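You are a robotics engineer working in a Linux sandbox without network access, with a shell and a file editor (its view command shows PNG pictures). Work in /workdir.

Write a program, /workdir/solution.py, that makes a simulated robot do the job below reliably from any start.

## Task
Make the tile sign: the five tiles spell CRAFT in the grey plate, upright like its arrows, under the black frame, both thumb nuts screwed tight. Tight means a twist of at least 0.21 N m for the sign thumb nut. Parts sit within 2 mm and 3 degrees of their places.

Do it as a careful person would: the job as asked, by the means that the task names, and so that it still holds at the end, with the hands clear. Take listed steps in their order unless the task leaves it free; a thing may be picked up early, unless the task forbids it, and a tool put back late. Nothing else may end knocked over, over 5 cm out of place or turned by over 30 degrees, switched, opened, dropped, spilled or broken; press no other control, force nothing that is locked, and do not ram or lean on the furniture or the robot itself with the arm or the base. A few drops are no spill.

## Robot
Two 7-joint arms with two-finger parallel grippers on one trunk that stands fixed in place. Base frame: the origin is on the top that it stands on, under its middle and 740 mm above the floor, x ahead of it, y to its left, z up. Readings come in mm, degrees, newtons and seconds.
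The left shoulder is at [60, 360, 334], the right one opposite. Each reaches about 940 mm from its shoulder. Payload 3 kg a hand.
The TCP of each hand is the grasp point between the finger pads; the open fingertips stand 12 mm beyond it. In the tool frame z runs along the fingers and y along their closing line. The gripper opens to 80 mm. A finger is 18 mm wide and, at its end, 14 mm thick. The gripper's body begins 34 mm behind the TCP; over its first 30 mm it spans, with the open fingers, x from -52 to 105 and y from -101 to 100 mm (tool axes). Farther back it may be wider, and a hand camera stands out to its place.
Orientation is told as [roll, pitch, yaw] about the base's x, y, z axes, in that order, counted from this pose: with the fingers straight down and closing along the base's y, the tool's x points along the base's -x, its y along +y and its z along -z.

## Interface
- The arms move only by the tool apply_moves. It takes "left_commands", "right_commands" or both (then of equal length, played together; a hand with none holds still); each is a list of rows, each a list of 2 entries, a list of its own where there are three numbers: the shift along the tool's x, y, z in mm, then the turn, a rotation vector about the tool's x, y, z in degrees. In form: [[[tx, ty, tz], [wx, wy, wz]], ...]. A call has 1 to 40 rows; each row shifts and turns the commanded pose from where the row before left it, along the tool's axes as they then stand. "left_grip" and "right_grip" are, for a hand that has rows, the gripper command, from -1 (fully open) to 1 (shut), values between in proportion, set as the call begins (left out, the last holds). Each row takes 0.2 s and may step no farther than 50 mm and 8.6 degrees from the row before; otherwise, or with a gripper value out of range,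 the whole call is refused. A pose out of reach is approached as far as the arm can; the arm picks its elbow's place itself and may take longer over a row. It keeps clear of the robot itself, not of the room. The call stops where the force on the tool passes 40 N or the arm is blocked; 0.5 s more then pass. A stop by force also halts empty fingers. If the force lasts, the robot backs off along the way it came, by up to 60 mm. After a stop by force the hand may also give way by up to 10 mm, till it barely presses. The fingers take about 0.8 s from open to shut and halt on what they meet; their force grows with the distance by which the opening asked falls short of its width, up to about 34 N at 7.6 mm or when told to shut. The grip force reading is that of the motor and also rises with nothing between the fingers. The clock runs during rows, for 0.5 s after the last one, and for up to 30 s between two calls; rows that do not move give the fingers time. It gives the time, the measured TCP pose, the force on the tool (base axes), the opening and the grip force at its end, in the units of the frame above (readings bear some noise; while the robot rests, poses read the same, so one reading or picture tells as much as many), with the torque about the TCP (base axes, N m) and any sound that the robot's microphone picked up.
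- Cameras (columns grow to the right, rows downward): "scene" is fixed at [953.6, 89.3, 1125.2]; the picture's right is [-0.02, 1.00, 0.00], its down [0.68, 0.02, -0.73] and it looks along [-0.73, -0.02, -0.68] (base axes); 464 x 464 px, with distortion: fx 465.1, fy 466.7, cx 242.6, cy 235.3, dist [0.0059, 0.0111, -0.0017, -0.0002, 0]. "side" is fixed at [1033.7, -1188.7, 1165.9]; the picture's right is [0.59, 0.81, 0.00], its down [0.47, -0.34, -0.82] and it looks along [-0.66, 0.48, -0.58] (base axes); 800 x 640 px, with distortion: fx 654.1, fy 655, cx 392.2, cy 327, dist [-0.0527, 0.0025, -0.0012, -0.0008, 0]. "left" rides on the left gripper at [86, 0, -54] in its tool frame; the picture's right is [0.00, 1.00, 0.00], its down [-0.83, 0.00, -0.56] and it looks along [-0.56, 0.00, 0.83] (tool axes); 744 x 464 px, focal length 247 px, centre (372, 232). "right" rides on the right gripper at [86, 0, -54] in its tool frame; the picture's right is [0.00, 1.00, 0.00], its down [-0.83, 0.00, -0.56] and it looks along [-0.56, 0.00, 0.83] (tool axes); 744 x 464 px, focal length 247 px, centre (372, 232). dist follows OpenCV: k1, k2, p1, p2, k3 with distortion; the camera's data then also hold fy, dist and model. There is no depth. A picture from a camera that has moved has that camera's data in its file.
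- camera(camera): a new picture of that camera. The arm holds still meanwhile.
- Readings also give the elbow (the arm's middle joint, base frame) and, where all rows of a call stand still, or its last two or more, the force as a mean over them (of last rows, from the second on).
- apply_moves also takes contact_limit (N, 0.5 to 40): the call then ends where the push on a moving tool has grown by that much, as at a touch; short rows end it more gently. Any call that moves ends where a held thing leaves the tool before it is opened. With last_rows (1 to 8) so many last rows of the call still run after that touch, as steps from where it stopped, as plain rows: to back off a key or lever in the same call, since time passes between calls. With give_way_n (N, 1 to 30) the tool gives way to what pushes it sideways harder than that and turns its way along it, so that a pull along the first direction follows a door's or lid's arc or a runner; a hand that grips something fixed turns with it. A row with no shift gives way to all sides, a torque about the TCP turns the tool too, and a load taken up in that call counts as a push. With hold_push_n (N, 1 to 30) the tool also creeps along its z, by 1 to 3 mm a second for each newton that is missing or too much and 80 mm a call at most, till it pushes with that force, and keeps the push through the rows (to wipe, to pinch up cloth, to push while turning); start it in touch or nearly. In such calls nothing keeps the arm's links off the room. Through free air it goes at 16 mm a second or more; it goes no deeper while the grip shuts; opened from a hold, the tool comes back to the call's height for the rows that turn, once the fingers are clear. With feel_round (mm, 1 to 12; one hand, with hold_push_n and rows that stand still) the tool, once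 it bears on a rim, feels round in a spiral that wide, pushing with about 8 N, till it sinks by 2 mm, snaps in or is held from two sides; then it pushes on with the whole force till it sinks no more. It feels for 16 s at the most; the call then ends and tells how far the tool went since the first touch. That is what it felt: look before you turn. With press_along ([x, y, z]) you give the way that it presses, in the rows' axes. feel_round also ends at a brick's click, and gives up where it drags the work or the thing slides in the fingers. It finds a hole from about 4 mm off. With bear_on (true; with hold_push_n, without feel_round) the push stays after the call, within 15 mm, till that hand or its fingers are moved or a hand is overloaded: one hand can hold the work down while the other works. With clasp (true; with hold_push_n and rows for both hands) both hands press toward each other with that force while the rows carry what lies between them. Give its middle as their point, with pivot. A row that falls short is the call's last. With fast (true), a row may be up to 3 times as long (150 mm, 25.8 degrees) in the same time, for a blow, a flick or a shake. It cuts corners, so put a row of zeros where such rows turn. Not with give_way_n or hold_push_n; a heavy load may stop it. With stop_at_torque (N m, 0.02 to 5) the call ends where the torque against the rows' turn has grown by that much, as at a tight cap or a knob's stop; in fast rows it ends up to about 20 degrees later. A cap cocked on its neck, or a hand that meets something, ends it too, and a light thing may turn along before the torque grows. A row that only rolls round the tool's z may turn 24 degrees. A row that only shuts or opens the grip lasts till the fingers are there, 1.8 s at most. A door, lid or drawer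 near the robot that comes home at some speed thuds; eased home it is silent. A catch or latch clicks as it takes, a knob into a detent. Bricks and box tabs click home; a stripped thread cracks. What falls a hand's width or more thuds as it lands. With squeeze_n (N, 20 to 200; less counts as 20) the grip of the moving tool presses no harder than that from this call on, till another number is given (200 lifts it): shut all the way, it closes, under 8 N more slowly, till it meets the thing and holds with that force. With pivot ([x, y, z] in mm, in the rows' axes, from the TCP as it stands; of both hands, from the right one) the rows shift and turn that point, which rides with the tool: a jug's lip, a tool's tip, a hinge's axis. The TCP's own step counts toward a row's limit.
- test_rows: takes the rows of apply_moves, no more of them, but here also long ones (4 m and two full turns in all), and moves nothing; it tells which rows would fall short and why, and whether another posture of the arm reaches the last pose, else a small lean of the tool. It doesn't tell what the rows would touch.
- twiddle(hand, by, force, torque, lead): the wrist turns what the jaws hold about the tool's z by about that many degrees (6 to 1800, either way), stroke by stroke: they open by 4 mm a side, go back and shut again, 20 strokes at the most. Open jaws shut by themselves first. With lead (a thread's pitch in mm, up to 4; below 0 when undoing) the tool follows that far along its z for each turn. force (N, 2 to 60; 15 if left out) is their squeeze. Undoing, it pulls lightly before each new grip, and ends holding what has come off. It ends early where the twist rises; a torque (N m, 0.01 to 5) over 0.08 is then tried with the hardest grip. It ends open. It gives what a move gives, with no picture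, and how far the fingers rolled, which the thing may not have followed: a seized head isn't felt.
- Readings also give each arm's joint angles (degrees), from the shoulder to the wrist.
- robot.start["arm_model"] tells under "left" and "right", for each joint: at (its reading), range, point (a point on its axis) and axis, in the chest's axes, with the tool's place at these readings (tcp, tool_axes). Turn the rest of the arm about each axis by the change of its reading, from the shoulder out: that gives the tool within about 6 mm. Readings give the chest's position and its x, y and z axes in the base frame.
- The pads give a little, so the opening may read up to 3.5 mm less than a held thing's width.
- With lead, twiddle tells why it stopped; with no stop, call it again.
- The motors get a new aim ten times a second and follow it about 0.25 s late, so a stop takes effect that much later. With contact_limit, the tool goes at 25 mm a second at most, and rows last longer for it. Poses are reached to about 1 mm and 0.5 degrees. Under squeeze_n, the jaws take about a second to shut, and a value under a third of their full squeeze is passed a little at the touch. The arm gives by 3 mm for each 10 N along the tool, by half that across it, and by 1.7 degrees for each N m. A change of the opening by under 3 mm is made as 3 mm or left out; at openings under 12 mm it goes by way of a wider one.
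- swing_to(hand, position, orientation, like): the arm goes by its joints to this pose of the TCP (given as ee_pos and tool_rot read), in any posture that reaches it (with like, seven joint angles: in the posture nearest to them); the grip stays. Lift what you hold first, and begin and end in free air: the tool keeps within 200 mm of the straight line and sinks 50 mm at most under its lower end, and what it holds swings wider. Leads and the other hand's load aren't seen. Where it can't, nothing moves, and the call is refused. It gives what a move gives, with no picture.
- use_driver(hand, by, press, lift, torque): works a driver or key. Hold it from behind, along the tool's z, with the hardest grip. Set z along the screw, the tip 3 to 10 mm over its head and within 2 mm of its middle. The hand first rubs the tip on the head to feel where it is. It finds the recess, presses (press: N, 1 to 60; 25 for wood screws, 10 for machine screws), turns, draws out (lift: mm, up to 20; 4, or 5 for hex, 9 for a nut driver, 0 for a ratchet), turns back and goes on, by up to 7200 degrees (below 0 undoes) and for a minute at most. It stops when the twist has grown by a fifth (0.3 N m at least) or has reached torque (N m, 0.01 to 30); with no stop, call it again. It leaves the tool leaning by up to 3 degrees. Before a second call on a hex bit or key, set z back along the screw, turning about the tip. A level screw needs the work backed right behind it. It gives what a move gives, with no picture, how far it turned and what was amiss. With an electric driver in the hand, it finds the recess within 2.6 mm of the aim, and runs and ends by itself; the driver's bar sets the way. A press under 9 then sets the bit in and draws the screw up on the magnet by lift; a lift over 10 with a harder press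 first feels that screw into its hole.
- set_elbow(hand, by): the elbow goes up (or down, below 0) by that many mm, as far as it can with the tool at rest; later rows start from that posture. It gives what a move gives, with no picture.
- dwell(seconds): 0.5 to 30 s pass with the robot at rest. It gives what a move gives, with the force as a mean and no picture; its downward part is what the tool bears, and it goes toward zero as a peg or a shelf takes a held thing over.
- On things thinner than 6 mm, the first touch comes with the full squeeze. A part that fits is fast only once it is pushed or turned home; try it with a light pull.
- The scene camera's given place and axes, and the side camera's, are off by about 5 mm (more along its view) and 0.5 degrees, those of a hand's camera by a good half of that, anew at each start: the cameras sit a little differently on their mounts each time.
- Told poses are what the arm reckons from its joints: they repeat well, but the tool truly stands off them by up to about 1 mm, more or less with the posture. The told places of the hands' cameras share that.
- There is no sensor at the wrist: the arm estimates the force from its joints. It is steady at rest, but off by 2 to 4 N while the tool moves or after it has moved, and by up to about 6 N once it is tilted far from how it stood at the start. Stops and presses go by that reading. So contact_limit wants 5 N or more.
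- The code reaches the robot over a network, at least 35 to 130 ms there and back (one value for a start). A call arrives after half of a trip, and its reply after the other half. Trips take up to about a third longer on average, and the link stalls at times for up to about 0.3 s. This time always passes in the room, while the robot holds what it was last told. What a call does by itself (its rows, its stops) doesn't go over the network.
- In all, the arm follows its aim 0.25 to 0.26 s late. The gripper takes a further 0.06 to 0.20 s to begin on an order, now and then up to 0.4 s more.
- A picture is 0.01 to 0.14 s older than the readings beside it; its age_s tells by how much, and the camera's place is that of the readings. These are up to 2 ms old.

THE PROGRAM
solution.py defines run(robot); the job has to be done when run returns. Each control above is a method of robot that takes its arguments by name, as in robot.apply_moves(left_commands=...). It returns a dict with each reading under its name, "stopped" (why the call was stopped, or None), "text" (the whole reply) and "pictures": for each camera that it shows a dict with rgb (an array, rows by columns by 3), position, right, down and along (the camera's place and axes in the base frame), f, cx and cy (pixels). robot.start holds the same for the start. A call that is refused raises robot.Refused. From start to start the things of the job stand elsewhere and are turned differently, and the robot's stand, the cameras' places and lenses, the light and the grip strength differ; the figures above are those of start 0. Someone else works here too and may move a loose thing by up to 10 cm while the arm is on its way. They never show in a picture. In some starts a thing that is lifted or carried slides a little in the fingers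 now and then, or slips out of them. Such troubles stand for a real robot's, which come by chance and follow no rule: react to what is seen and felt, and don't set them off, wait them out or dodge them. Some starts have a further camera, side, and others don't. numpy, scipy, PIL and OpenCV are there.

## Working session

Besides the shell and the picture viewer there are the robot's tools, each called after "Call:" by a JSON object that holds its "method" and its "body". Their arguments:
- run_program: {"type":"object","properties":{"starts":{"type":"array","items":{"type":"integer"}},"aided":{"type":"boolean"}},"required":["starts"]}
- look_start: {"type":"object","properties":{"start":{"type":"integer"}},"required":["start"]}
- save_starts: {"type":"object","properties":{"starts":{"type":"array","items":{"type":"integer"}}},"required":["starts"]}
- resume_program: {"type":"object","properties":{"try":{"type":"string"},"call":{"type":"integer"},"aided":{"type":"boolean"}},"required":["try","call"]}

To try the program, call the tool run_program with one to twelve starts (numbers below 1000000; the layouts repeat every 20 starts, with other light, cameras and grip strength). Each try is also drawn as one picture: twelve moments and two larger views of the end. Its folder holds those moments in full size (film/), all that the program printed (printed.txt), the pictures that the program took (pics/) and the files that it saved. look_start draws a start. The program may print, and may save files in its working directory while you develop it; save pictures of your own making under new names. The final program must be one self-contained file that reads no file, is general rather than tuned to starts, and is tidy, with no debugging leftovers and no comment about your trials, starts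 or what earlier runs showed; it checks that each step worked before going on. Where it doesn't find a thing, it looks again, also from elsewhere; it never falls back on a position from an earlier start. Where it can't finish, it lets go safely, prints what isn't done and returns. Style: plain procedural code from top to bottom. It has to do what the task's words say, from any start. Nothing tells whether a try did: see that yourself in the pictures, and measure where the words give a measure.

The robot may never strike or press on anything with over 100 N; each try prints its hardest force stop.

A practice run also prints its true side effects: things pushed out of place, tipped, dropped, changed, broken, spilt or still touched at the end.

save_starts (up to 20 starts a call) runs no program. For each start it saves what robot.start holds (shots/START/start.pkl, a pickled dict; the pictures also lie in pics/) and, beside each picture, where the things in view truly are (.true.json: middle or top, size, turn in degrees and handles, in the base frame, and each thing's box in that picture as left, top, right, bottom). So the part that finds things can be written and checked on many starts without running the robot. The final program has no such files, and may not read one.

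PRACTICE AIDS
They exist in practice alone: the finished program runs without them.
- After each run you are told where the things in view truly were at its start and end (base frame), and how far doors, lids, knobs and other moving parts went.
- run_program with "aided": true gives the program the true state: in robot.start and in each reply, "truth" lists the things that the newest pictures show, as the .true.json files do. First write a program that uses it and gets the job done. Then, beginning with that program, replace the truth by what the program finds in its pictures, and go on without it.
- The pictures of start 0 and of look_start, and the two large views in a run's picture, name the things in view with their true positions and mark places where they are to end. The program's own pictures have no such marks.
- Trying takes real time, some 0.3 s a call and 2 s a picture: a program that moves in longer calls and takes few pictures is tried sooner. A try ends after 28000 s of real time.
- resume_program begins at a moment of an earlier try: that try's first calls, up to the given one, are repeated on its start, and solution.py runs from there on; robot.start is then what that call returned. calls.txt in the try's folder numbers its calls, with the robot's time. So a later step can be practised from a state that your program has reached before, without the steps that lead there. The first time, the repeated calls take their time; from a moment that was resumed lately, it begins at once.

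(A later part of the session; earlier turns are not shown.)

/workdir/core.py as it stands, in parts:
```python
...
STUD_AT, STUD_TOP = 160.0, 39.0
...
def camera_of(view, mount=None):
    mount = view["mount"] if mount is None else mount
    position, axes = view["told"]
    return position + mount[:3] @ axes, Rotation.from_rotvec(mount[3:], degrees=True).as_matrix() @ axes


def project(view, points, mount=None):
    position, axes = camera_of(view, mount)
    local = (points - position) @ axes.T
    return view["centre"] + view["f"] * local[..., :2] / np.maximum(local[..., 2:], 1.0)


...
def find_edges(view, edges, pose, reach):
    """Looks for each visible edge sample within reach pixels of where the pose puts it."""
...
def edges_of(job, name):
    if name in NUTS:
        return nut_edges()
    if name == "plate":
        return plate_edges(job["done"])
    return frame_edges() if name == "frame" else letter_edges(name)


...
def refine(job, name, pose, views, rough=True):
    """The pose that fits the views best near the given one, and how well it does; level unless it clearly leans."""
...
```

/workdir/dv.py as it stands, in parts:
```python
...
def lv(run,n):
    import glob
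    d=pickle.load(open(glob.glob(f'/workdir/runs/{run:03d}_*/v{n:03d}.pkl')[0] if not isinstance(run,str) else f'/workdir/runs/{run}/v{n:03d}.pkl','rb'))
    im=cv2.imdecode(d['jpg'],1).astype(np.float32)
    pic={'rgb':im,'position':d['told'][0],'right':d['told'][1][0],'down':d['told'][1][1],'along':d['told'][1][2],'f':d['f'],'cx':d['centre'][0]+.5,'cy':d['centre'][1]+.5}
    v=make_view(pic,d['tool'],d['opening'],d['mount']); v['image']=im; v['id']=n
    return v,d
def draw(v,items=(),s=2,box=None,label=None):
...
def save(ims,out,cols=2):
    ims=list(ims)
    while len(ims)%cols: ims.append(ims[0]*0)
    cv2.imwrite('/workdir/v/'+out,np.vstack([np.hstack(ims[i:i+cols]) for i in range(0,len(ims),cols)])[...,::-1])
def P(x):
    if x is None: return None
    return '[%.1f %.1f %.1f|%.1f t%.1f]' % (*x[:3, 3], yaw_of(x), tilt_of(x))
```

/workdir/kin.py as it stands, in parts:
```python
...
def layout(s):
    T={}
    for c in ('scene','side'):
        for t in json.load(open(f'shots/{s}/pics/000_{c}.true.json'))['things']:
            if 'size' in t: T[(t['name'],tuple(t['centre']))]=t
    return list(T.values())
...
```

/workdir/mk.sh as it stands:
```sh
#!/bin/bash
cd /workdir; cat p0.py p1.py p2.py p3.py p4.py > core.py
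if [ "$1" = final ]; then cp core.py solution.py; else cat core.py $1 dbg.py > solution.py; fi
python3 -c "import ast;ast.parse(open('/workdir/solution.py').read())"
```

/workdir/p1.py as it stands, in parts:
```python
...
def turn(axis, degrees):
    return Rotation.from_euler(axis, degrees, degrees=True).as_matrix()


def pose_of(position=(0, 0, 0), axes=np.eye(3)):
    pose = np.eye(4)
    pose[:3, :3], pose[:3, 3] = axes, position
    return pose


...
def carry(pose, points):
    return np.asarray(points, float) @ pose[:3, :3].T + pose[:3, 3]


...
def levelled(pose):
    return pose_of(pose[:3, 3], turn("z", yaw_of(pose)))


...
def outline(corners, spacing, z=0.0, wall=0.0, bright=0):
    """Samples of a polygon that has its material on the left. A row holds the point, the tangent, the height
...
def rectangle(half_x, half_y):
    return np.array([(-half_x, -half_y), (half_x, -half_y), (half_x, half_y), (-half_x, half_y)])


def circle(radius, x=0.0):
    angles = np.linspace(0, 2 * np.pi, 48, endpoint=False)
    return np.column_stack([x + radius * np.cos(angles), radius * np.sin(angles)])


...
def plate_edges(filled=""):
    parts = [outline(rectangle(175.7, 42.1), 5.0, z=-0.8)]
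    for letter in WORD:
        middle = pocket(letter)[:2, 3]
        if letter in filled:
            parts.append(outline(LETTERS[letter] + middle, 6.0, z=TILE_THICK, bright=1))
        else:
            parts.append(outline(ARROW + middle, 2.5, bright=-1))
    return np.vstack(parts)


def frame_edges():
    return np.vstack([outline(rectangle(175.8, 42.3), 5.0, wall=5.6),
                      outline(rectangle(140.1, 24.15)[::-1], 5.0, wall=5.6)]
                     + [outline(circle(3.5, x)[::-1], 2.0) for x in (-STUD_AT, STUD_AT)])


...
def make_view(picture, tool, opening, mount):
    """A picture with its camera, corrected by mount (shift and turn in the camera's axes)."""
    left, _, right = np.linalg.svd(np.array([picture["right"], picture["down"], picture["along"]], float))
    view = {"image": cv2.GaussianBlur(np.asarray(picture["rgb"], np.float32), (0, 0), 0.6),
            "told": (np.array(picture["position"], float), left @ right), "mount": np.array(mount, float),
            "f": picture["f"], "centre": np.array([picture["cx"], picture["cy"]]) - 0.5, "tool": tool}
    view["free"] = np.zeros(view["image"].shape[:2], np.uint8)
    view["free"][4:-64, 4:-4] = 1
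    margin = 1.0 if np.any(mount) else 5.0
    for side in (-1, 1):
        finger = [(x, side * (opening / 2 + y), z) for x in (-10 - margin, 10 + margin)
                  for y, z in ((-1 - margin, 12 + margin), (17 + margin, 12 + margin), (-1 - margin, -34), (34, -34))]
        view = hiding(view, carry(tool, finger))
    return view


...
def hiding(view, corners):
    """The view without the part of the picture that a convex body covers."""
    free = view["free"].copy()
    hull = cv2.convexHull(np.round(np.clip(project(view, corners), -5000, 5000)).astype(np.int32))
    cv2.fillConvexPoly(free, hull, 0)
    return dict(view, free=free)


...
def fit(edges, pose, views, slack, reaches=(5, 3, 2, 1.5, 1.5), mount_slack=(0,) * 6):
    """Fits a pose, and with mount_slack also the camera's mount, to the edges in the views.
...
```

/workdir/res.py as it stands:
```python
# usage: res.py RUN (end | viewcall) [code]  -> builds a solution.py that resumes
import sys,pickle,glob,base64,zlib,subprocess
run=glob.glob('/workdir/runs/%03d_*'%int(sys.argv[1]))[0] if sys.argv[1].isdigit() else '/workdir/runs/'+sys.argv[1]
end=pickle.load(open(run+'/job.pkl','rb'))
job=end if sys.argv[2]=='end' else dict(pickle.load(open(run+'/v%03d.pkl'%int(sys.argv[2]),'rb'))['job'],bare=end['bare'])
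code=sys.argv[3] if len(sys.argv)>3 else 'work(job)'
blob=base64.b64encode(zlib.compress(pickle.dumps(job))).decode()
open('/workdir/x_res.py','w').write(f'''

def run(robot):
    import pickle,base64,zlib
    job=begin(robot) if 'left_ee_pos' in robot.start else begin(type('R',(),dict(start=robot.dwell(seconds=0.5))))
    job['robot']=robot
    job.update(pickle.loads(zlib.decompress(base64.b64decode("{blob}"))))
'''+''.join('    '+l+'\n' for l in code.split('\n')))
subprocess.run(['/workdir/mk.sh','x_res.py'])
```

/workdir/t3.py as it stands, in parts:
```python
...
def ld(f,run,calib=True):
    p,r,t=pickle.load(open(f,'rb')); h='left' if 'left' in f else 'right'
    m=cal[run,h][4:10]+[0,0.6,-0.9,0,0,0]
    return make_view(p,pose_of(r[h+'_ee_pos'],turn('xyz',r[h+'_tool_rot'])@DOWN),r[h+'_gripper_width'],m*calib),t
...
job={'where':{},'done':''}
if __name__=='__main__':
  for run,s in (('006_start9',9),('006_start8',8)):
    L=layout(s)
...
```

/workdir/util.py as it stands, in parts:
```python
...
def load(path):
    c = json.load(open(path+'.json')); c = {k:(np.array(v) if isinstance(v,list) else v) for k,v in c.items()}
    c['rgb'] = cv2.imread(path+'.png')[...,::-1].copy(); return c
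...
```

View /workdir/v/a.png

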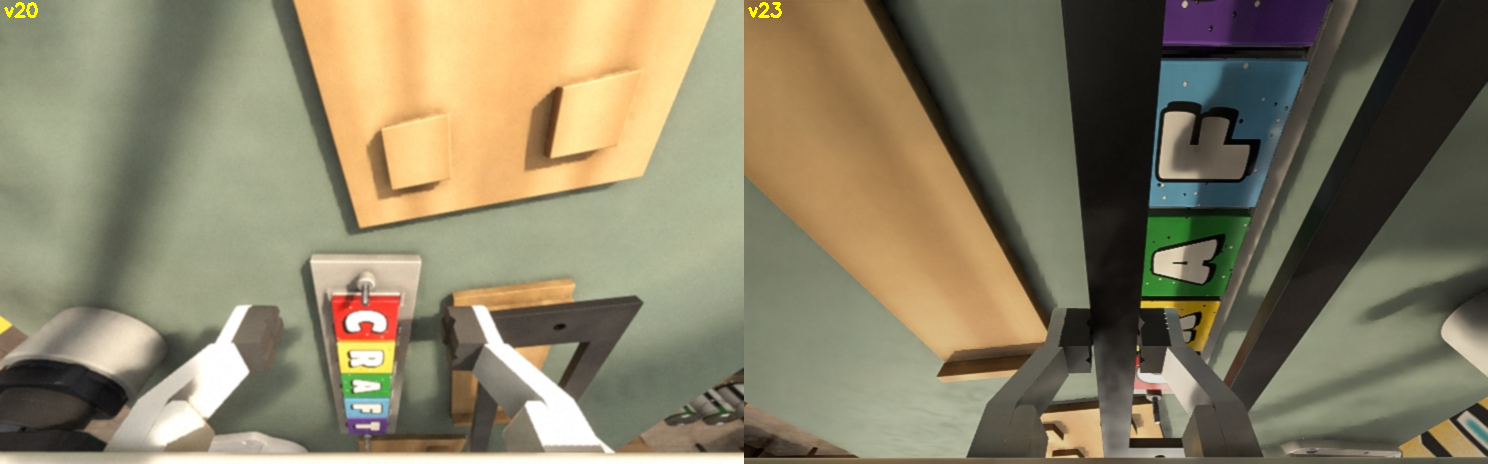

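View /workdir/v/b.png

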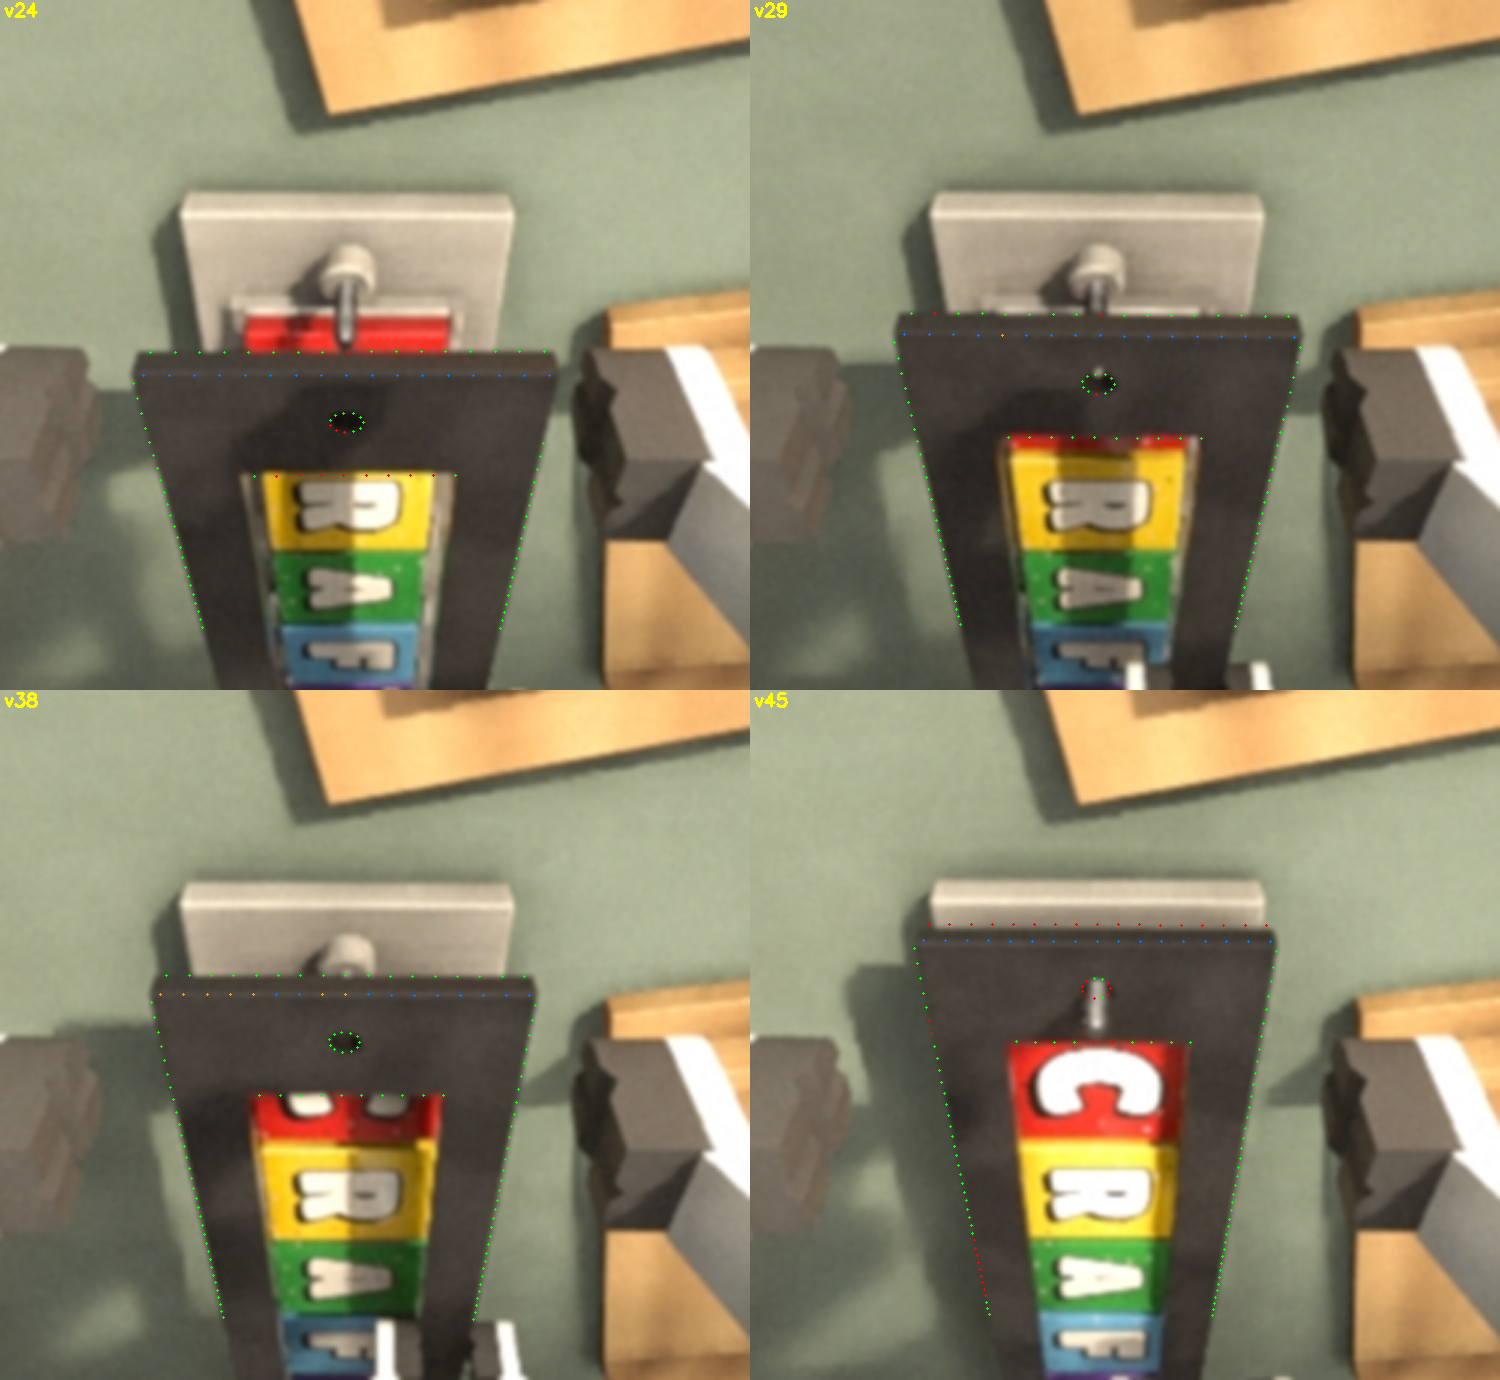

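```bash
cd /workdir && python3 - <<'E'
s=open('p1.py').read()
s=s.replace('''    return np.vstack([outline(rectangle(175.8, 42.3), 5.0, wall=5.6),
                      outline(rectangle(140.1, 24.15)[::-1], 5.0, wall=5.6)]
                     + [outline(circle(3.5, x)[::-1], 2.0) for x in (-STUD_AT, STUD_AT)])''','''    return np.vstack([outline(rectangle(175.8, 42.3), 4.0, wall=5.6),
                      outline(rectangle(140.1, 24.15)[::-1], 4.0, wall=5.6)])''')
s=s.replace("[4:-64, 4:-4]","[4:-24, 4:-4]")
open('p1.py','w').write(s)
E
./mk.sh; cat > t2.py <<'E'
from dv import *
ims=[]
for n,p in ((24,(262.8,-75.8,58.2,87.4)),(29,(260.9,-74.5,50.4,86.6)),(38,(260.8,-75.8,40.8,87)),(42,(261.3,-73.7,26.7,87.1)),(45,(261.3,-73.7,26.7,87.1)),(46,(260,-74,26.7,87.1))):
    v,d=lv(9,n)
    if n<46:
        tool=d['job']['aim']['right']
        v = hiding(v, carry(tool, [(x, y, z) for x, y in rectangle(30, 104) for z in (-32, -120)]))
        v = hiding(v, carry(tool, [(x, y, z) for x, y in rectangle(12, 32) for z in (13, -34)]))
    po,_,sh,c=fit(frame_edges(),pose_of(p[:3],turn('z',p[3])),[v],(5,3,3,2,2,1),(9,6,4,2,1.5,1.5))
    print(n,P(po),Rotation.from_matrix(levelled(po)[:3,:3].T@po[:3,:3]).as_rotvec(degrees=True),sh,c)
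    ims.append(draw(v,[(frame_edges(),po)],2,(250,210,500,460)))
save(ims,'b.png',3)
E
python3 t2.py
```

```text
24 [262.6 -76.1 58.9|87.3 t0.1] [-0.15 -0.01  0.  ] 0.5454545454545454 18
29 [260.7 -74.7 51.0|86.5 t0.3] [-0.08  0.28 -0.  ] 0.8181818181818182 27
38 [260.7 -76.1 41.2|87.0 t0.3] [-0.17  0.2  -0.  ] 0.9393939393939394 31
42 [261.5 -74.7 27.5|87.1 t0.4] [-0.27  0.25 -0.  ] 0.7211538461538461 27
45 [261.6 -74.4 26.6|87.1 t1.2] [1.17 0.04 0.  ] 0.7105263157894737 27
46 [259.9 -74.8 27.0|86.8 t0.1] [0.06 0.08 0.  ] 0.93 16
```

View /workdir/v/b.png

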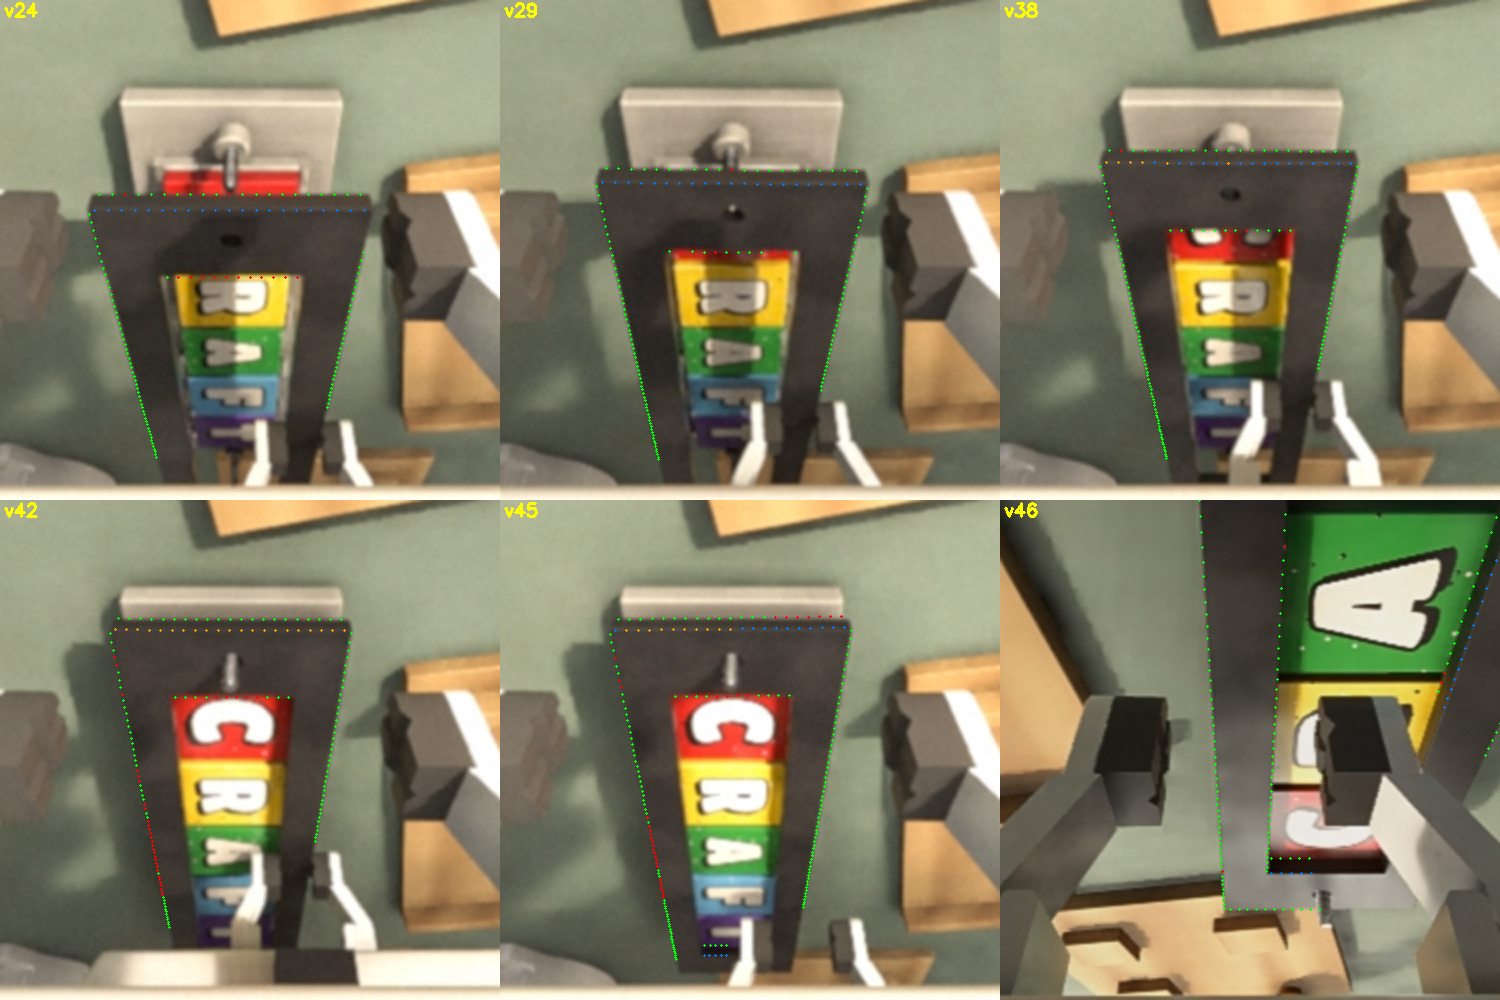

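```bash
cd /workdir && sed -n '203,226p' runs/009_start8/calls.txt | tr '\n' ';'; python3 res.py 9 16 'hand="right"; aside=job["aim"][hand]
goal=lambda: place_of(job, "frame", held_pose(job, hand)) @ job["grasp"][hand]
for off in ((1.5,0),(0,-1.5),(-2.2,0),(0,2.2),(3,0),(0,-4)):
    print("OFFSET",off)
    travel(job,hand,aside)
    if off==(1.5,0): watch_plate(job,"left",goal())
    else: see_plate(job, hiding(look(job, "left"), carry(held_pose(job, hand), solid("frame"))))
    travel(job, hand, at_height(goal(), CARRY_HEIGHT)); see_frame_in_hand(job,hand)
    g=shifted(goal(),(*off,0))
    for h in (22,17,12):
        follow(job,hand,[shifted(g,(0,0,h))],2.0,contact_limit=6); print("   want",_f(shifted(g,(0,0,h))),job["now"]["right_moment"])
    see_frame_in_hand(job,hand); print(_f(job["grasp"][hand]))
    follow(job,hand,[at_height(job["aim"][hand],CARRY_HEIGHT)],4.0)'
```

```text
203 255.7 s apply_moves;204 256.6 s apply_moves;205 257.8 s apply_moves;206 261.4 s swing_to;207 261.4 s test_rows;208 263.3 s apply_moves;209 265.6 s swing_to;210 265.6 s camera;211 268.8 s swing_to;212 268.9 s test_rows;213 270.0 s apply_moves;214 270.1 s test_rows;215 271.2 s apply_moves;216 272.6 s apply_moves;217 273.7 s apply_moves;218 273.8 s test_rows;219 275.5 s apply_moves;220 275.6 s camera;221 278.1 s swing_to;222 278.1 s test_rows;223 279.8 s apply_moves;224 279.9 s camera;225 279.9 s test_rows;226 282.1 s apply_moves;
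```

Call:
{"method": "resume_program", "body": {"try": "009_start8", "call": 219, "aided": true}}

```text
start 8: the program ran to its end; ended at 339 s after 69 calls; force stops 0; side effects: ts frame is still touched; picture: runs/010_start8/film.png
truly, at the start (base frame, mm): sign plate middle [251.0, -74.0, 19.0], turned -96.0 degrees; purple letter tile middle [392.0, 194.0, 20.0], turned -81.0 degrees; green letter tile middle [378.0, 283.0, 20.0], turned 9.0 degrees; yellow letter tile middle [303.0, 180.0, 20.0], turned -81.0 degrees; red letter tile middle [365.0, -341.0, 20.0], turned 179.0 degrees; blue letter tile middle [363.0, -431.0, 20.0], turned -91.0 degrees; sign frame middle [408.0, -77.0, 23.0], turned -83.0 degrees; sign thumb nut middle [281.0, 295.0, 16.0], turned 49.0 degrees; sign thumb nut middle [291.0, -377.0, 16.0], turned 41.0 degrees; frame rest board middle [408.0, -77.0, 10.0], turned -83.0 degrees; right tile board middle [319.0, -385.0, 8.0], turned -91.0 degrees; left tile board middle [340.0, 231.0, 8.0], turned -81.0 degrees; first print browser page middle [363.0, -792.0, 553.0], turned to -44.0 degrees (shut -55.0, open 55.0)
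truly, at the end (base frame, mm): sign plate middle [259.0, -76.0, 19.0], turned -93.0 degrees; purple letter tile middle [252.0, -191.0, 16.0], turned -94.0 degrees; green letter tile middle [259.0, -76.0, 16.0], turned -93.0 degrees; yellow letter tile middle [262.0, -18.0, 16.0], turned -93.0 degrees; red letter tile middle [265.0, 40.0, 16.0], turned -93.0 degrees; blue letter tile middle [255.0, -134.0, 16.0], turned -93.0 degrees; sign frame middle [260.0, -78.0, 57.0], turned -93.0 degrees; sign thumb nut middle [281.0, 295.0, 16.0], turned 49.0 degrees; sign thumb nut middle [291.0, -377.0, 16.0], turned 41.0 degrees; frame rest board middle [408.0, -77.0, 10.0], turned -83.0 degrees; left tile board middle [340.0, 231.0, 8.0], turned -81.0 degrees; right tile board middle [319.0, -385.0, 8.0], turned -91.0 degrees
truly, parts that move: first print browser page turns from -55 (shut) to 55 (open) degrees: -44 at the start, -44 to -44 on the way, -44 at the end
                                                            
                                                                                                                                                                                                        
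                                                                                                                                                                                                        
                                                                                                                                                                                                        
                                                                                                                                                                                                        
                                                                                                                                                                                                        
                                                                                                                                                                                                        
                                                                                                                                                                                                        
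                                                                                                                                                                                                        
                                                                                                                                                                                                        
                                                                                                                                                                                                        
                                                                                                                                                                                                        
                                                                                                                                                                                                        
END CRAFT {} 69 calls 92 s
```

```bash
cd /workdir && ./lg 010 | grep -v '^see_frame_in' | sed 's/ q \[[^]]*\]//'
```

```text
OFFSET (1.5, 0)
#2 277s r apply T[441.1 -73.4 66.2|96.8 t0.0] w17.7 F [0.4, -1.1, -3.3] 
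#3 280s l swing T[272.8 138.6 135.1|-93.0 t0.3] w65.3 F [1.4, -1.1, 0.7] 
#5 281s l apply T[271.6 138.2 101.3|-92.9 t0.0] w65.3 F [1.2, -0.6, 0.6] 
see_plate  v6 = True P[260.9 -74.8 12.0|-93.0 t0.0]
#8 284s r apply T[293.6 -77.3 66.4|87.2 t0.2] w17.7 F [2.3, 0.7, -1.2] 
 fit see_frame_in_hand (v9) P[262.2 -76.6 59.1|87.4 t0.2] 0.61 20
#10 285s r apply T[294.3 -75.8 57.5|86.7 t0.1] w17.7 F [0.2, 0.0, -1.1] 
   want T[293.9 -75.7 57.3|86.8 t0.1] [-0.09, -0.08, -0.06]
#11 286s r apply T[293.8 -75.9 52.6|86.7 t0.1] w17.7 F [1.6, -1.1, -0.5] 
   want T[293.9 -75.7 52.3|86.8 t0.1] [0.04, 0.04, 0.02]
#12 288s r apply T[294.1 -76.1 51.4|86.7 t0.0] w17.7 F [1.0, -0.3, -2.7] STOP row 3 (right hand): touch was asked; the commanded pose now l
   want T[293.9 -75.7 47.3|86.8 t0.1] [0.05, -0.05, 0.01]
 fit see_frame_in_hand (v13) P[262.7 -74.9 44.4|86.9 t0.2] 0.91 30
T[0.5 -31.4 7.1|-0.2 t0.2]
#14 289s r apply T[294.2 -76.3 65.8|86.7 t0.1] w17.7 F [0.9, -0.5, -3.0] 
OFFSET (0, -1.5)
#16 291s r apply T[441.5 -74.4 65.4|96.7 t0.2] w17.7 F [0.7, -0.1, -2.0] 
see_plate  v17 = True P[260.9 -74.9 12.0|-93.0 t0.0]
#19 293s r apply T[291.8 -76.7 65.3|86.9 t0.1] w17.7 F [1.0, -0.6, -2.2] 
 fit see_frame_in_hand (v20) P[260.6 -75.6 58.3|87.1 t0.1] 0.94 31
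#21 295s r apply T[292.3 -77.9 56.6|86.9 t0.1] w17.7 F [0.0, -1.6, -0.8] 
   want T[292.1 -77.6 57.1|86.8 t0.2] [0.24, -0.11, -0.05]
#22 296s r apply T[292.2 -78.0 51.4|86.9 t0.1] w17.7 F [0.5, -0.6, 0.2] 
   want T[292.1 -77.6 52.1|86.8 t0.2] [0.07, -0.08, 0.01]
#23 297s r apply T[292.4 -78.1 46.2|86.9 t0.0] w17.7 F [1.6, -0.8, -1.0] 
   want T[292.1 -77.6 47.1|86.8 t0.2] [0.08, 0.02, 0.04]
 fit see_frame_in_hand (v24) P[261.2 -76.7 39.1|87.1 t0.2] 0.94 32
T[0.2 -31.2 7.2|-0.2 t0.2]
#25 299s r apply T[292.2 -78.4 65.2|86.9 t0.1] w17.7 F [1.0, 0.7, -3.1] 
OFFSET (-2.2, 0)
#27 301s r apply T[442.1 -74.0 65.3|96.8 t0.1] w17.7 F [0.3, -0.3, -2.5] 
see_plate  v28 = True P[260.9 -74.6 12.1|-93.0 t0.0]
#30 304s r apply T[292.2 -76.4 65.0|86.7 t0.2] w17.7 F [1.3, -0.5, -2.5] 
 fit see_frame_in_hand (v31) P[260.9 -75.3 58.1|86.9 t0.2] 0.64 21
#32 305s r apply T[290.0 -75.6 56.6|86.8 t0.2] w17.7 F [1.0, -0.9, -1.1] 
   want T[290.0 -75.6 57.1|86.8 t0.3] [0.04, -0.05, 0.05]
#33 306s r apply T[290.3 -75.5 51.4|86.7 t0.1] w17.7 F [0.8, -0.4, -0.8] 
   want T[290.0 -75.6 52.1|86.8 t0.3] [-0.09, 0.05, 0.05]
#34 307s r apply T[290.2 -75.7 51.3|86.8 t0.1] w17.7 F [0.1, 0.2, -1.6] STOP row 2 (right hand): touch was asked; the commanded pose now l
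   want T[290.0 -75.6 47.1|86.8 t0.3] [-0.13, -0.09, 0.04]
 fit see_frame_in_hand (v35) P[258.7 -74.6 44.3|86.9 t0.2] 0.79 26
T[0.6 -31.5 7.1|-0.1 t0.3]
#36 309s r apply T[290.2 -75.7 66.1|86.7 t0.2] w17.7 F [-0.3, 0.2, -2.3] 
OFFSET (0, 2.2)
#38 311s r apply T[441.8 -73.6 66.0|96.6 t0.1] w17.7 F [-0.2, 0.5, -0.9] 
see_plate  v39 = True P[260.9 -74.7 12.0|-93.0 t0.0]
#41 313s r apply T[292.9 -75.8 66.4|86.9 t0.3] w17.7 F [2.1, 0.2, -2.5] 
 fit see_frame_in_hand (v42) P[261.5 -74.8 59.1|87.1 t0.2] 0.76 25
#43 315s r apply T[293.0 -74.1 57.6|86.9 t0.3] w17.7 F [0.9, 0.0, -0.1] 
   want T[292.3 -73.6 57.4|86.8 t0.3] [-0.07, 0.01, -0.09]
#44 316s r apply T[293.2 -74.1 52.6|86.9 t0.3] w17.7 F [0.6, 0.0, -1.3] 
   want T[292.3 -73.6 52.4|86.8 t0.3] [-0.08, -0.05, 0.01]
#45 317s r apply T[293.2 -74.1 51.0|86.9 t0.2] w17.7 F [-0.5, 0.6, 0.6] STOP row 3 (right hand): touch was asked; the commanded pose now l
   want T[292.3 -73.6 47.4|86.8 t0.3] [-0.08, -0.06, 0.03]
 fit see_frame_in_hand (v46) P[261.8 -72.9 44.2|87.1 t0.4] 0.88 29
T[0.4 -31.4 7.0|-0.2 t0.4]
#47 318s r apply T[293.3 -74.2 66.1|86.9 t0.3] w17.7 F [0.9, -1.4, -2.2] 
OFFSET (3, 0)
#49 321s r apply T[441.5 -74.1 66.1|96.8 t0.1] w17.7 F [0.7, -0.3, -1.7] 
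see_plate  v50 = True P[261.0 -74.8 12.0|-93.0 t0.0]
#52 323s r apply T[292.8 -76.6 65.9|86.9 t0.4] w17.7 F [1.0, -1.4, -1.3] 
 fit see_frame_in_hand (v53) P[261.2 -75.3 58.7|87.1 t0.1] 0.97 32
#54 325s r apply T[296.4 -76.6 57.0|86.9 t0.4] w17.7 F [0.2, -0.8, -0.1] 
   want T[295.5 -76.2 57.2|86.8 t0.4] [0.01, -0.18, 0.02]
#55 326s r apply T[295.8 -76.3 52.1|86.9 t0.4] w17.7 F [1.0, -1.3, -1.6] 
   want T[295.5 -76.2 52.2|86.8 t0.4] [0.12, -0.1, -0.01]
#56 327s r apply T[295.9 -76.8 51.1|86.9 t0.4] w17.7 F [0.4, 0.5, -1.8] STOP row 2 (right hand): touch was asked; the commanded pose now l
   want T[295.5 -76.2 47.2|86.8 t0.4] [0.18, -0.08, -0.07]
 fit see_frame_in_hand (v57) P[264.6 -75.5 44.1|87.1 t0.5] 0.82 27
T[0.3 -31.3 7.2|-0.2 t0.8]
#58 328s r apply T[295.6 -77.1 66.0|86.9 t0.4] w17.7 F [0.9, -1.9, -1.8] 
OFFSET (0, -4)
#60 330s r apply T[442.1 -74.2 66.0|96.8 t0.2] w17.7 F [0.9, 0.0, -2.5] 
see_plate  v61 = True P[260.9 -74.8 12.0|-93.0 t0.0]
#63 333s r apply T[292.5 -76.6 66.1|86.7 t0.7] w17.7 F [3.5, -1.2, -2.6] 
 fit see_frame_in_hand (v64) P[261.3 -75.6 59.0|86.9 t0.1] 0.61 20
#65 334s r apply T[292.8 -79.8 57.8|86.7 t0.7] w17.7 F [1.2, 1.0, -1.9] 
   want T[292.1 -79.9 57.2|86.8 t0.8] [-0.16, 0.11, 0.06]
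#66 336s r apply T[292.9 -79.5 52.3|86.7 t0.7] w17.7 F [2.1, -0.3, -1.3] 
   want T[292.1 -79.9 52.2|86.8 t0.8] [-0.12, 0.15, 0.0]
#67 337s r apply T[292.6 -79.0 49.8|86.8 t0.7] w17.7 F [2.6, -0.9, 0.6] STOP row 3 (right hand): touch was asked; the commanded pose now l
   want T[292.1 -79.9 47.2|86.8 t0.8] [0.03, 0.28, -0.08]
 fit see_frame_in_hand (v68) P[261.4 -77.9 43.0|86.9 t0.4] 0.85 28
T[0.5 -31.1 7.0|-0.1 t1.1]
#69 339s r apply T[292.5 -80.5 66.6|86.7 t0.7] w17.7 F [0.4, -0.3, -2.2] 
END CRAFT {} 69 calls 92 s
```

```bash
cd /workdir && cat > t2.py <<'E'
from dv import *
ims=[]
for run,n in ((10,6),(9,20)):
    v,d=lv(run,n); job=d['job']
    p,s=refine(job,'plate',job['where']['plate'],[v]); print(P(p),s,P(job['where']['plate']))
    ims.append(draw(v,[(edges_of(job,'plate'),p)],5,(290,235,440,460)))
    for name,e in (('letters',edges_of(job,'plate')[174:]),('rim',edges_of(job,'plate')[:174]),('wall',outline(rectangle(175.7, 42.1), 5.0, z=-0.8,wall=10.2))):
        r=fit(e,p,[v],(6,6,4,0.2,0.2,3),(3,2,1.5,1.5)); print(name,P(r[0]),r[2:])
save(ims,'b.png',2)
E
python3 t2.py
```

```text
[260.9 -74.8 12.0|-93.0 t0.1] 0.875 [260.1 -76.2 10.9|-93.0 t0.0]
letters [260.4 -75.9 11.5|-92.9 t0.1] (np.float64(0.9814814814814815), np.int64(49))
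rim [261.0 -74.8 12.1|-93.0 t0.2] (np.float64(0.7058823529411765), np.int64(24))
wall [261.0 -74.7 12.1|-93.0 t0.2] (np.float64(0.20588235294117646), np.int64(7))
[261.2 -75.0 11.9|-93.0 t0.1] 0.8863636363636364 [260.1 -76.2 10.9|-93.0 t0.0]
letters [260.6 -75.9 11.4|-92.9 t0.1] (np.float64(0.9814814814814815), np.int64(49))
rim [261.2 -75.0 12.1|-93.0 t0.2] (np.float64(0.7647058823529411), np.int64(26))
wall [261.2 -75.0 12.1|-93.0 t0.2] (np.float64(0.2647058823529412), np.int64(9))
```

View /workdir/v/b.png

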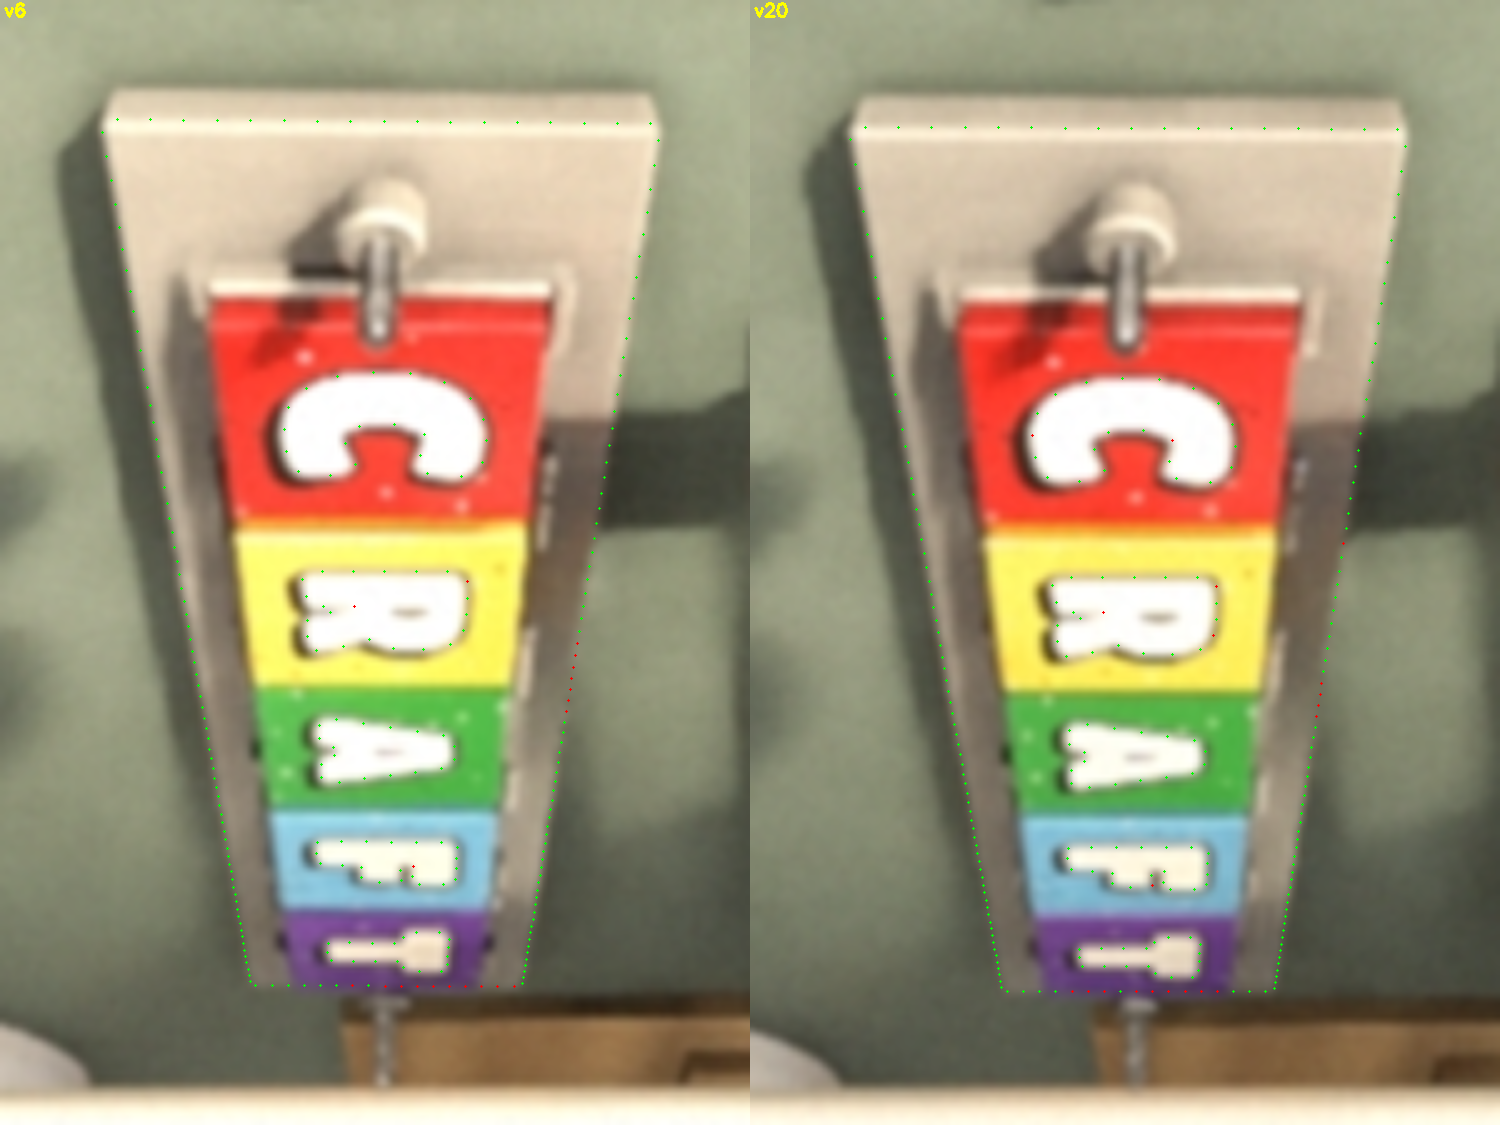

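```bash
cd /workdir && cat > t2.py <<'E'
from t3 import *
from scipy.optimize import least_squares
# residual of rim samples (mm, outward) against view angle, pose from arrows/letters only
data=[]
def add(v,job,p0):
    e=edges_of(job,'plate'); 
    p,_,s,c=fit(e,p0,[v],(6,6,4,0.2,0.2,3),(7,4,2,1.5,1.5))
    if s<0.7: return
    p,_,s,c=fit(e[174:],p,[v],(2,2,2,0.1,0.1,1),(2,1.5,1.5))
    if c<25: return
    for kind,e in (('top',outline(rectangle(176,42.5),4.0)),('foot',outline(rectangle(176,42.5),4.0,z=-11))):
        rows,hits,normals,found,sure,off=find_edges(v,e,p,3.5)
        pts=carry(p,rows[:,:3]); out=np.cross(rows[:,3:6]@p[:3,:3].T,p[:3,2]); eye=camera_of(v)[0]-pts
        ang=np.degrees(np.arctan2((eye*out).sum(1),eye[:,2]))
        k=((project(v,pts+out)-project(v,pts))*normals).sum(1)
        d=np.linalg.norm(eye,axis=1)
        for a,o,kk,f,dd,r in zip(ang,off,k,found,d,rows):
            if f and dd<220: data.append((kind=='top',a,o/kk,abs(r[3])>.7))
for run in (8,):
    for f in sorted(glob.glob(f'runs/{run:03d}_*/v*.pkl')):
        v,d=lv(run,int(f[-7:-4])); job=d['job']
        if not np.any(v['mount']):
            v['mount']=pickle.load(open(glob.glob(f'runs/{run:03d}_*/job.pkl')[0],'rb'))['mount'][d['hand']]
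        if 'plate' in job['where'] and not any(job['held'].values()): add(v,job,job['where']['plate'])
for run,s in (('006_start9',9),('006_start8',8)):
    T=[t for t in layout(s) if 'plate' in t['name']][0]
    for f in sorted(glob.glob(f'runs/{run}/plate*')):
        add(ld(f,run)[0],{'done':''},pose_of((*T['centre'][:2],11),turn('z',T['yaw'])))
data=np.array(data)
for top in (1,0):
  for lw in (1,0):
    print('top' if top else 'foot','long' if lw else 'end')
    for a in range(-70 if top else 20,70,10):
        m=(data[:,0]==top)&(data[:,3]==lw)&(data[:,1]>=a)&(data[:,1]<a+10)
        if m.sum()>8: print('  ',a+5,m.sum(),np.percentile(data[m,2],[15,50,85]))
E
python3 t2.py
```

```text
top long
   -55 315 [-1.49 -1.25 -1.02]
   -45 244 [-1.18 -0.97 -0.72]
   -35 217 [-1.15 -0.99 -0.77]
   -25 869 [-0.88 -0.77 -0.68]
   -15 352 [-0.67 -0.46 -0.3 ]
   15 856 [-0.44 -0.17  0.27]
   25 432 [-0.32 -0.02  0.16]
top end
   -35 81 [-1.07 -0.78 -0.63]
   -25 99 [-1.19 -1.07 -0.65]
   -5 21 [-0.91 -0.86 -0.73]
foot long
   25 392 [-1.29 -1.09 -0.12]
foot end
```

```bash
cd /workdir && sed -i 's/outline(rectangle(175.7, 42.1), 5.0, z=-0.8)\]/outline(rectangle(175.7, 42.2), 5.0, z=-0.7, wall=0.1)]/' p1.py && python3 res.py 9 16 'hand="right"
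g=place_of(job, "frame", held_pose(job, hand)) @ job["grasp"][hand]; g=at_height(g,75)
travel(job,hand,g)
def go(p,tag,**k):
    rows=rows_along(job["aim"][hand],[p]); job["aim"][hand]=p
    r=_act(job,"apply_moves",right_commands=rows,**k); t=tool_pose(job,hand)
    print(tag,"want",np.round(p[:3,3]-g[:3,3],2),"%.2f"%(heading(p)-heading(g)),"got",np.round(t[:3,3]-g[:3,3],2),"%.2f"%(heading(t)-heading(g)),r["right_joint angles"])
def off(x=0,y=0,z=0,a=0): return pose_of(g[:3,3]+(x,y,z),turn("z",a)@g[:3,:3])
for a in (0,0,.1,.2,.3,.4,.5,.6,.7,.8,.7,.6,.5,.4,.3,.2,.1,0,-.1,-.2): go(off(a=a),"yaw")
for a in (0,.2,.4,.6,.8,1,1.2,1.4,1.6,1.4,1.2,1,.8,.6,.4,.2,0,-.2,-.4): go(off(x=a),"x")
for a in (0,.2,.4,.6,.8,1,1.2,1.4,1.6,1.4,1.2,1,.8,.6,.4,.2,0,-.2,-.4): go(off(y=a),"y")
for a in (0,-1,-2,-3,-4,-5,-6,-7,-8): go(off(z=a),"z",contact_limit=6)
for k in range(6):
    go(off(3*(-1)**k,3,3,2*(-1)**k),"away"); go(g,"back",**({} if k<3 else dict(contact_limit=6)))
for k in range(3): _act(job,"dwell",seconds=2); go(g,"dwell")'
```

```text
(no output)
```

Call:
{"method": "resume_program", "body": {"try": "009_start8", "call": 219, "aided": true}}

```text
start 8: the program ran to its end; ended at 347 s after 87 calls; force stops 0; side effects: ts frame is still touched; picture: runs/011_start8/film.png
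truly, at the start (base frame, mm): sign plate middle [251.0, -74.0, 19.0], turned -96.0 degrees; purple letter tile middle [392.0, 194.0, 20.0], turned -81.0 degrees; green letter tile middle [378.0, 283.0, 20.0], turned 9.0 degrees; yellow letter tile middle [303.0, 180.0, 20.0], turned -81.0 degrees; red letter tile middle [365.0, -341.0, 20.0], turned 179.0 degrees; blue letter tile middle [363.0, -431.0, 20.0], turned -91.0 degrees; sign frame middle [408.0, -77.0, 23.0], turned -83.0 degrees; sign thumb nut middle [281.0, 295.0, 16.0], turned 49.0 degrees; sign thumb nut middle [291.0, -377.0, 16.0], turned 41.0 degrees; frame rest board middle [408.0, -77.0, 10.0], turned -83.0 degrees; right tile board middle [319.0, -385.0, 8.0], turned -91.0 degrees; left tile board middle [340.0, 231.0, 8.0], turned -81.0 degrees; first print browser page middle [363.0, -792.0, 553.0], turned to -44.0 degrees (shut -55.0, open 55.0)
truly, at the end (base frame, mm): sign plate middle [259.0, -76.0, 19.0], turned -93.0 degrees; purple letter tile middle [252.0, -191.0, 16.0], turned -94.0 degrees; green letter tile middle [259.0, -76.0, 16.0], turned -93.0 degrees; yellow letter tile middle [262.0, -18.0, 16.0], turned -93.0 degrees; red letter tile middle [265.0, 40.0, 16.0], turned -93.0 degrees; blue letter tile middle [255.0, -134.0, 16.0], turned -93.0 degrees; sign frame middle [260.0, -76.0, 65.0], turned -93.0 degrees; sign thumb nut middle [281.0, 295.0, 16.0], turned 49.0 degrees; sign thumb nut middle [291.0, -377.0, 16.0], turned 41.0 degrees; frame rest board middle [408.0, -77.0, 10.0], turned -83.0 degrees; right tile board middle [319.0, -385.0, 8.0], turned -91.0 degrees; left tile board middle [340.0, 231.0, 8.0], turned -81.0 degrees
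truly, parts that move: first print browser page turns from -55 (shut) to 55 (open) degrees: -44 at the start, -44 to -44 on the way, -44 at the end
                                                             
                                                                                                                                                                                                        
                                                                                                                                                                                                        
                                                                                                                                                                                                        
                                                                                                                                                                                                        
                                                                                                                                                                                                        
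                                                                                                                                                                                                        
                                                                                                                                                                                                        
                                                                                                                                                                                                        
                                                                                                                                                                                                        
                                                                                                                                                                                                        
                                                                                                                                                                                                        
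                                                                                                                                                                                                        
END CRAFT {} 2 calls 95 s
```

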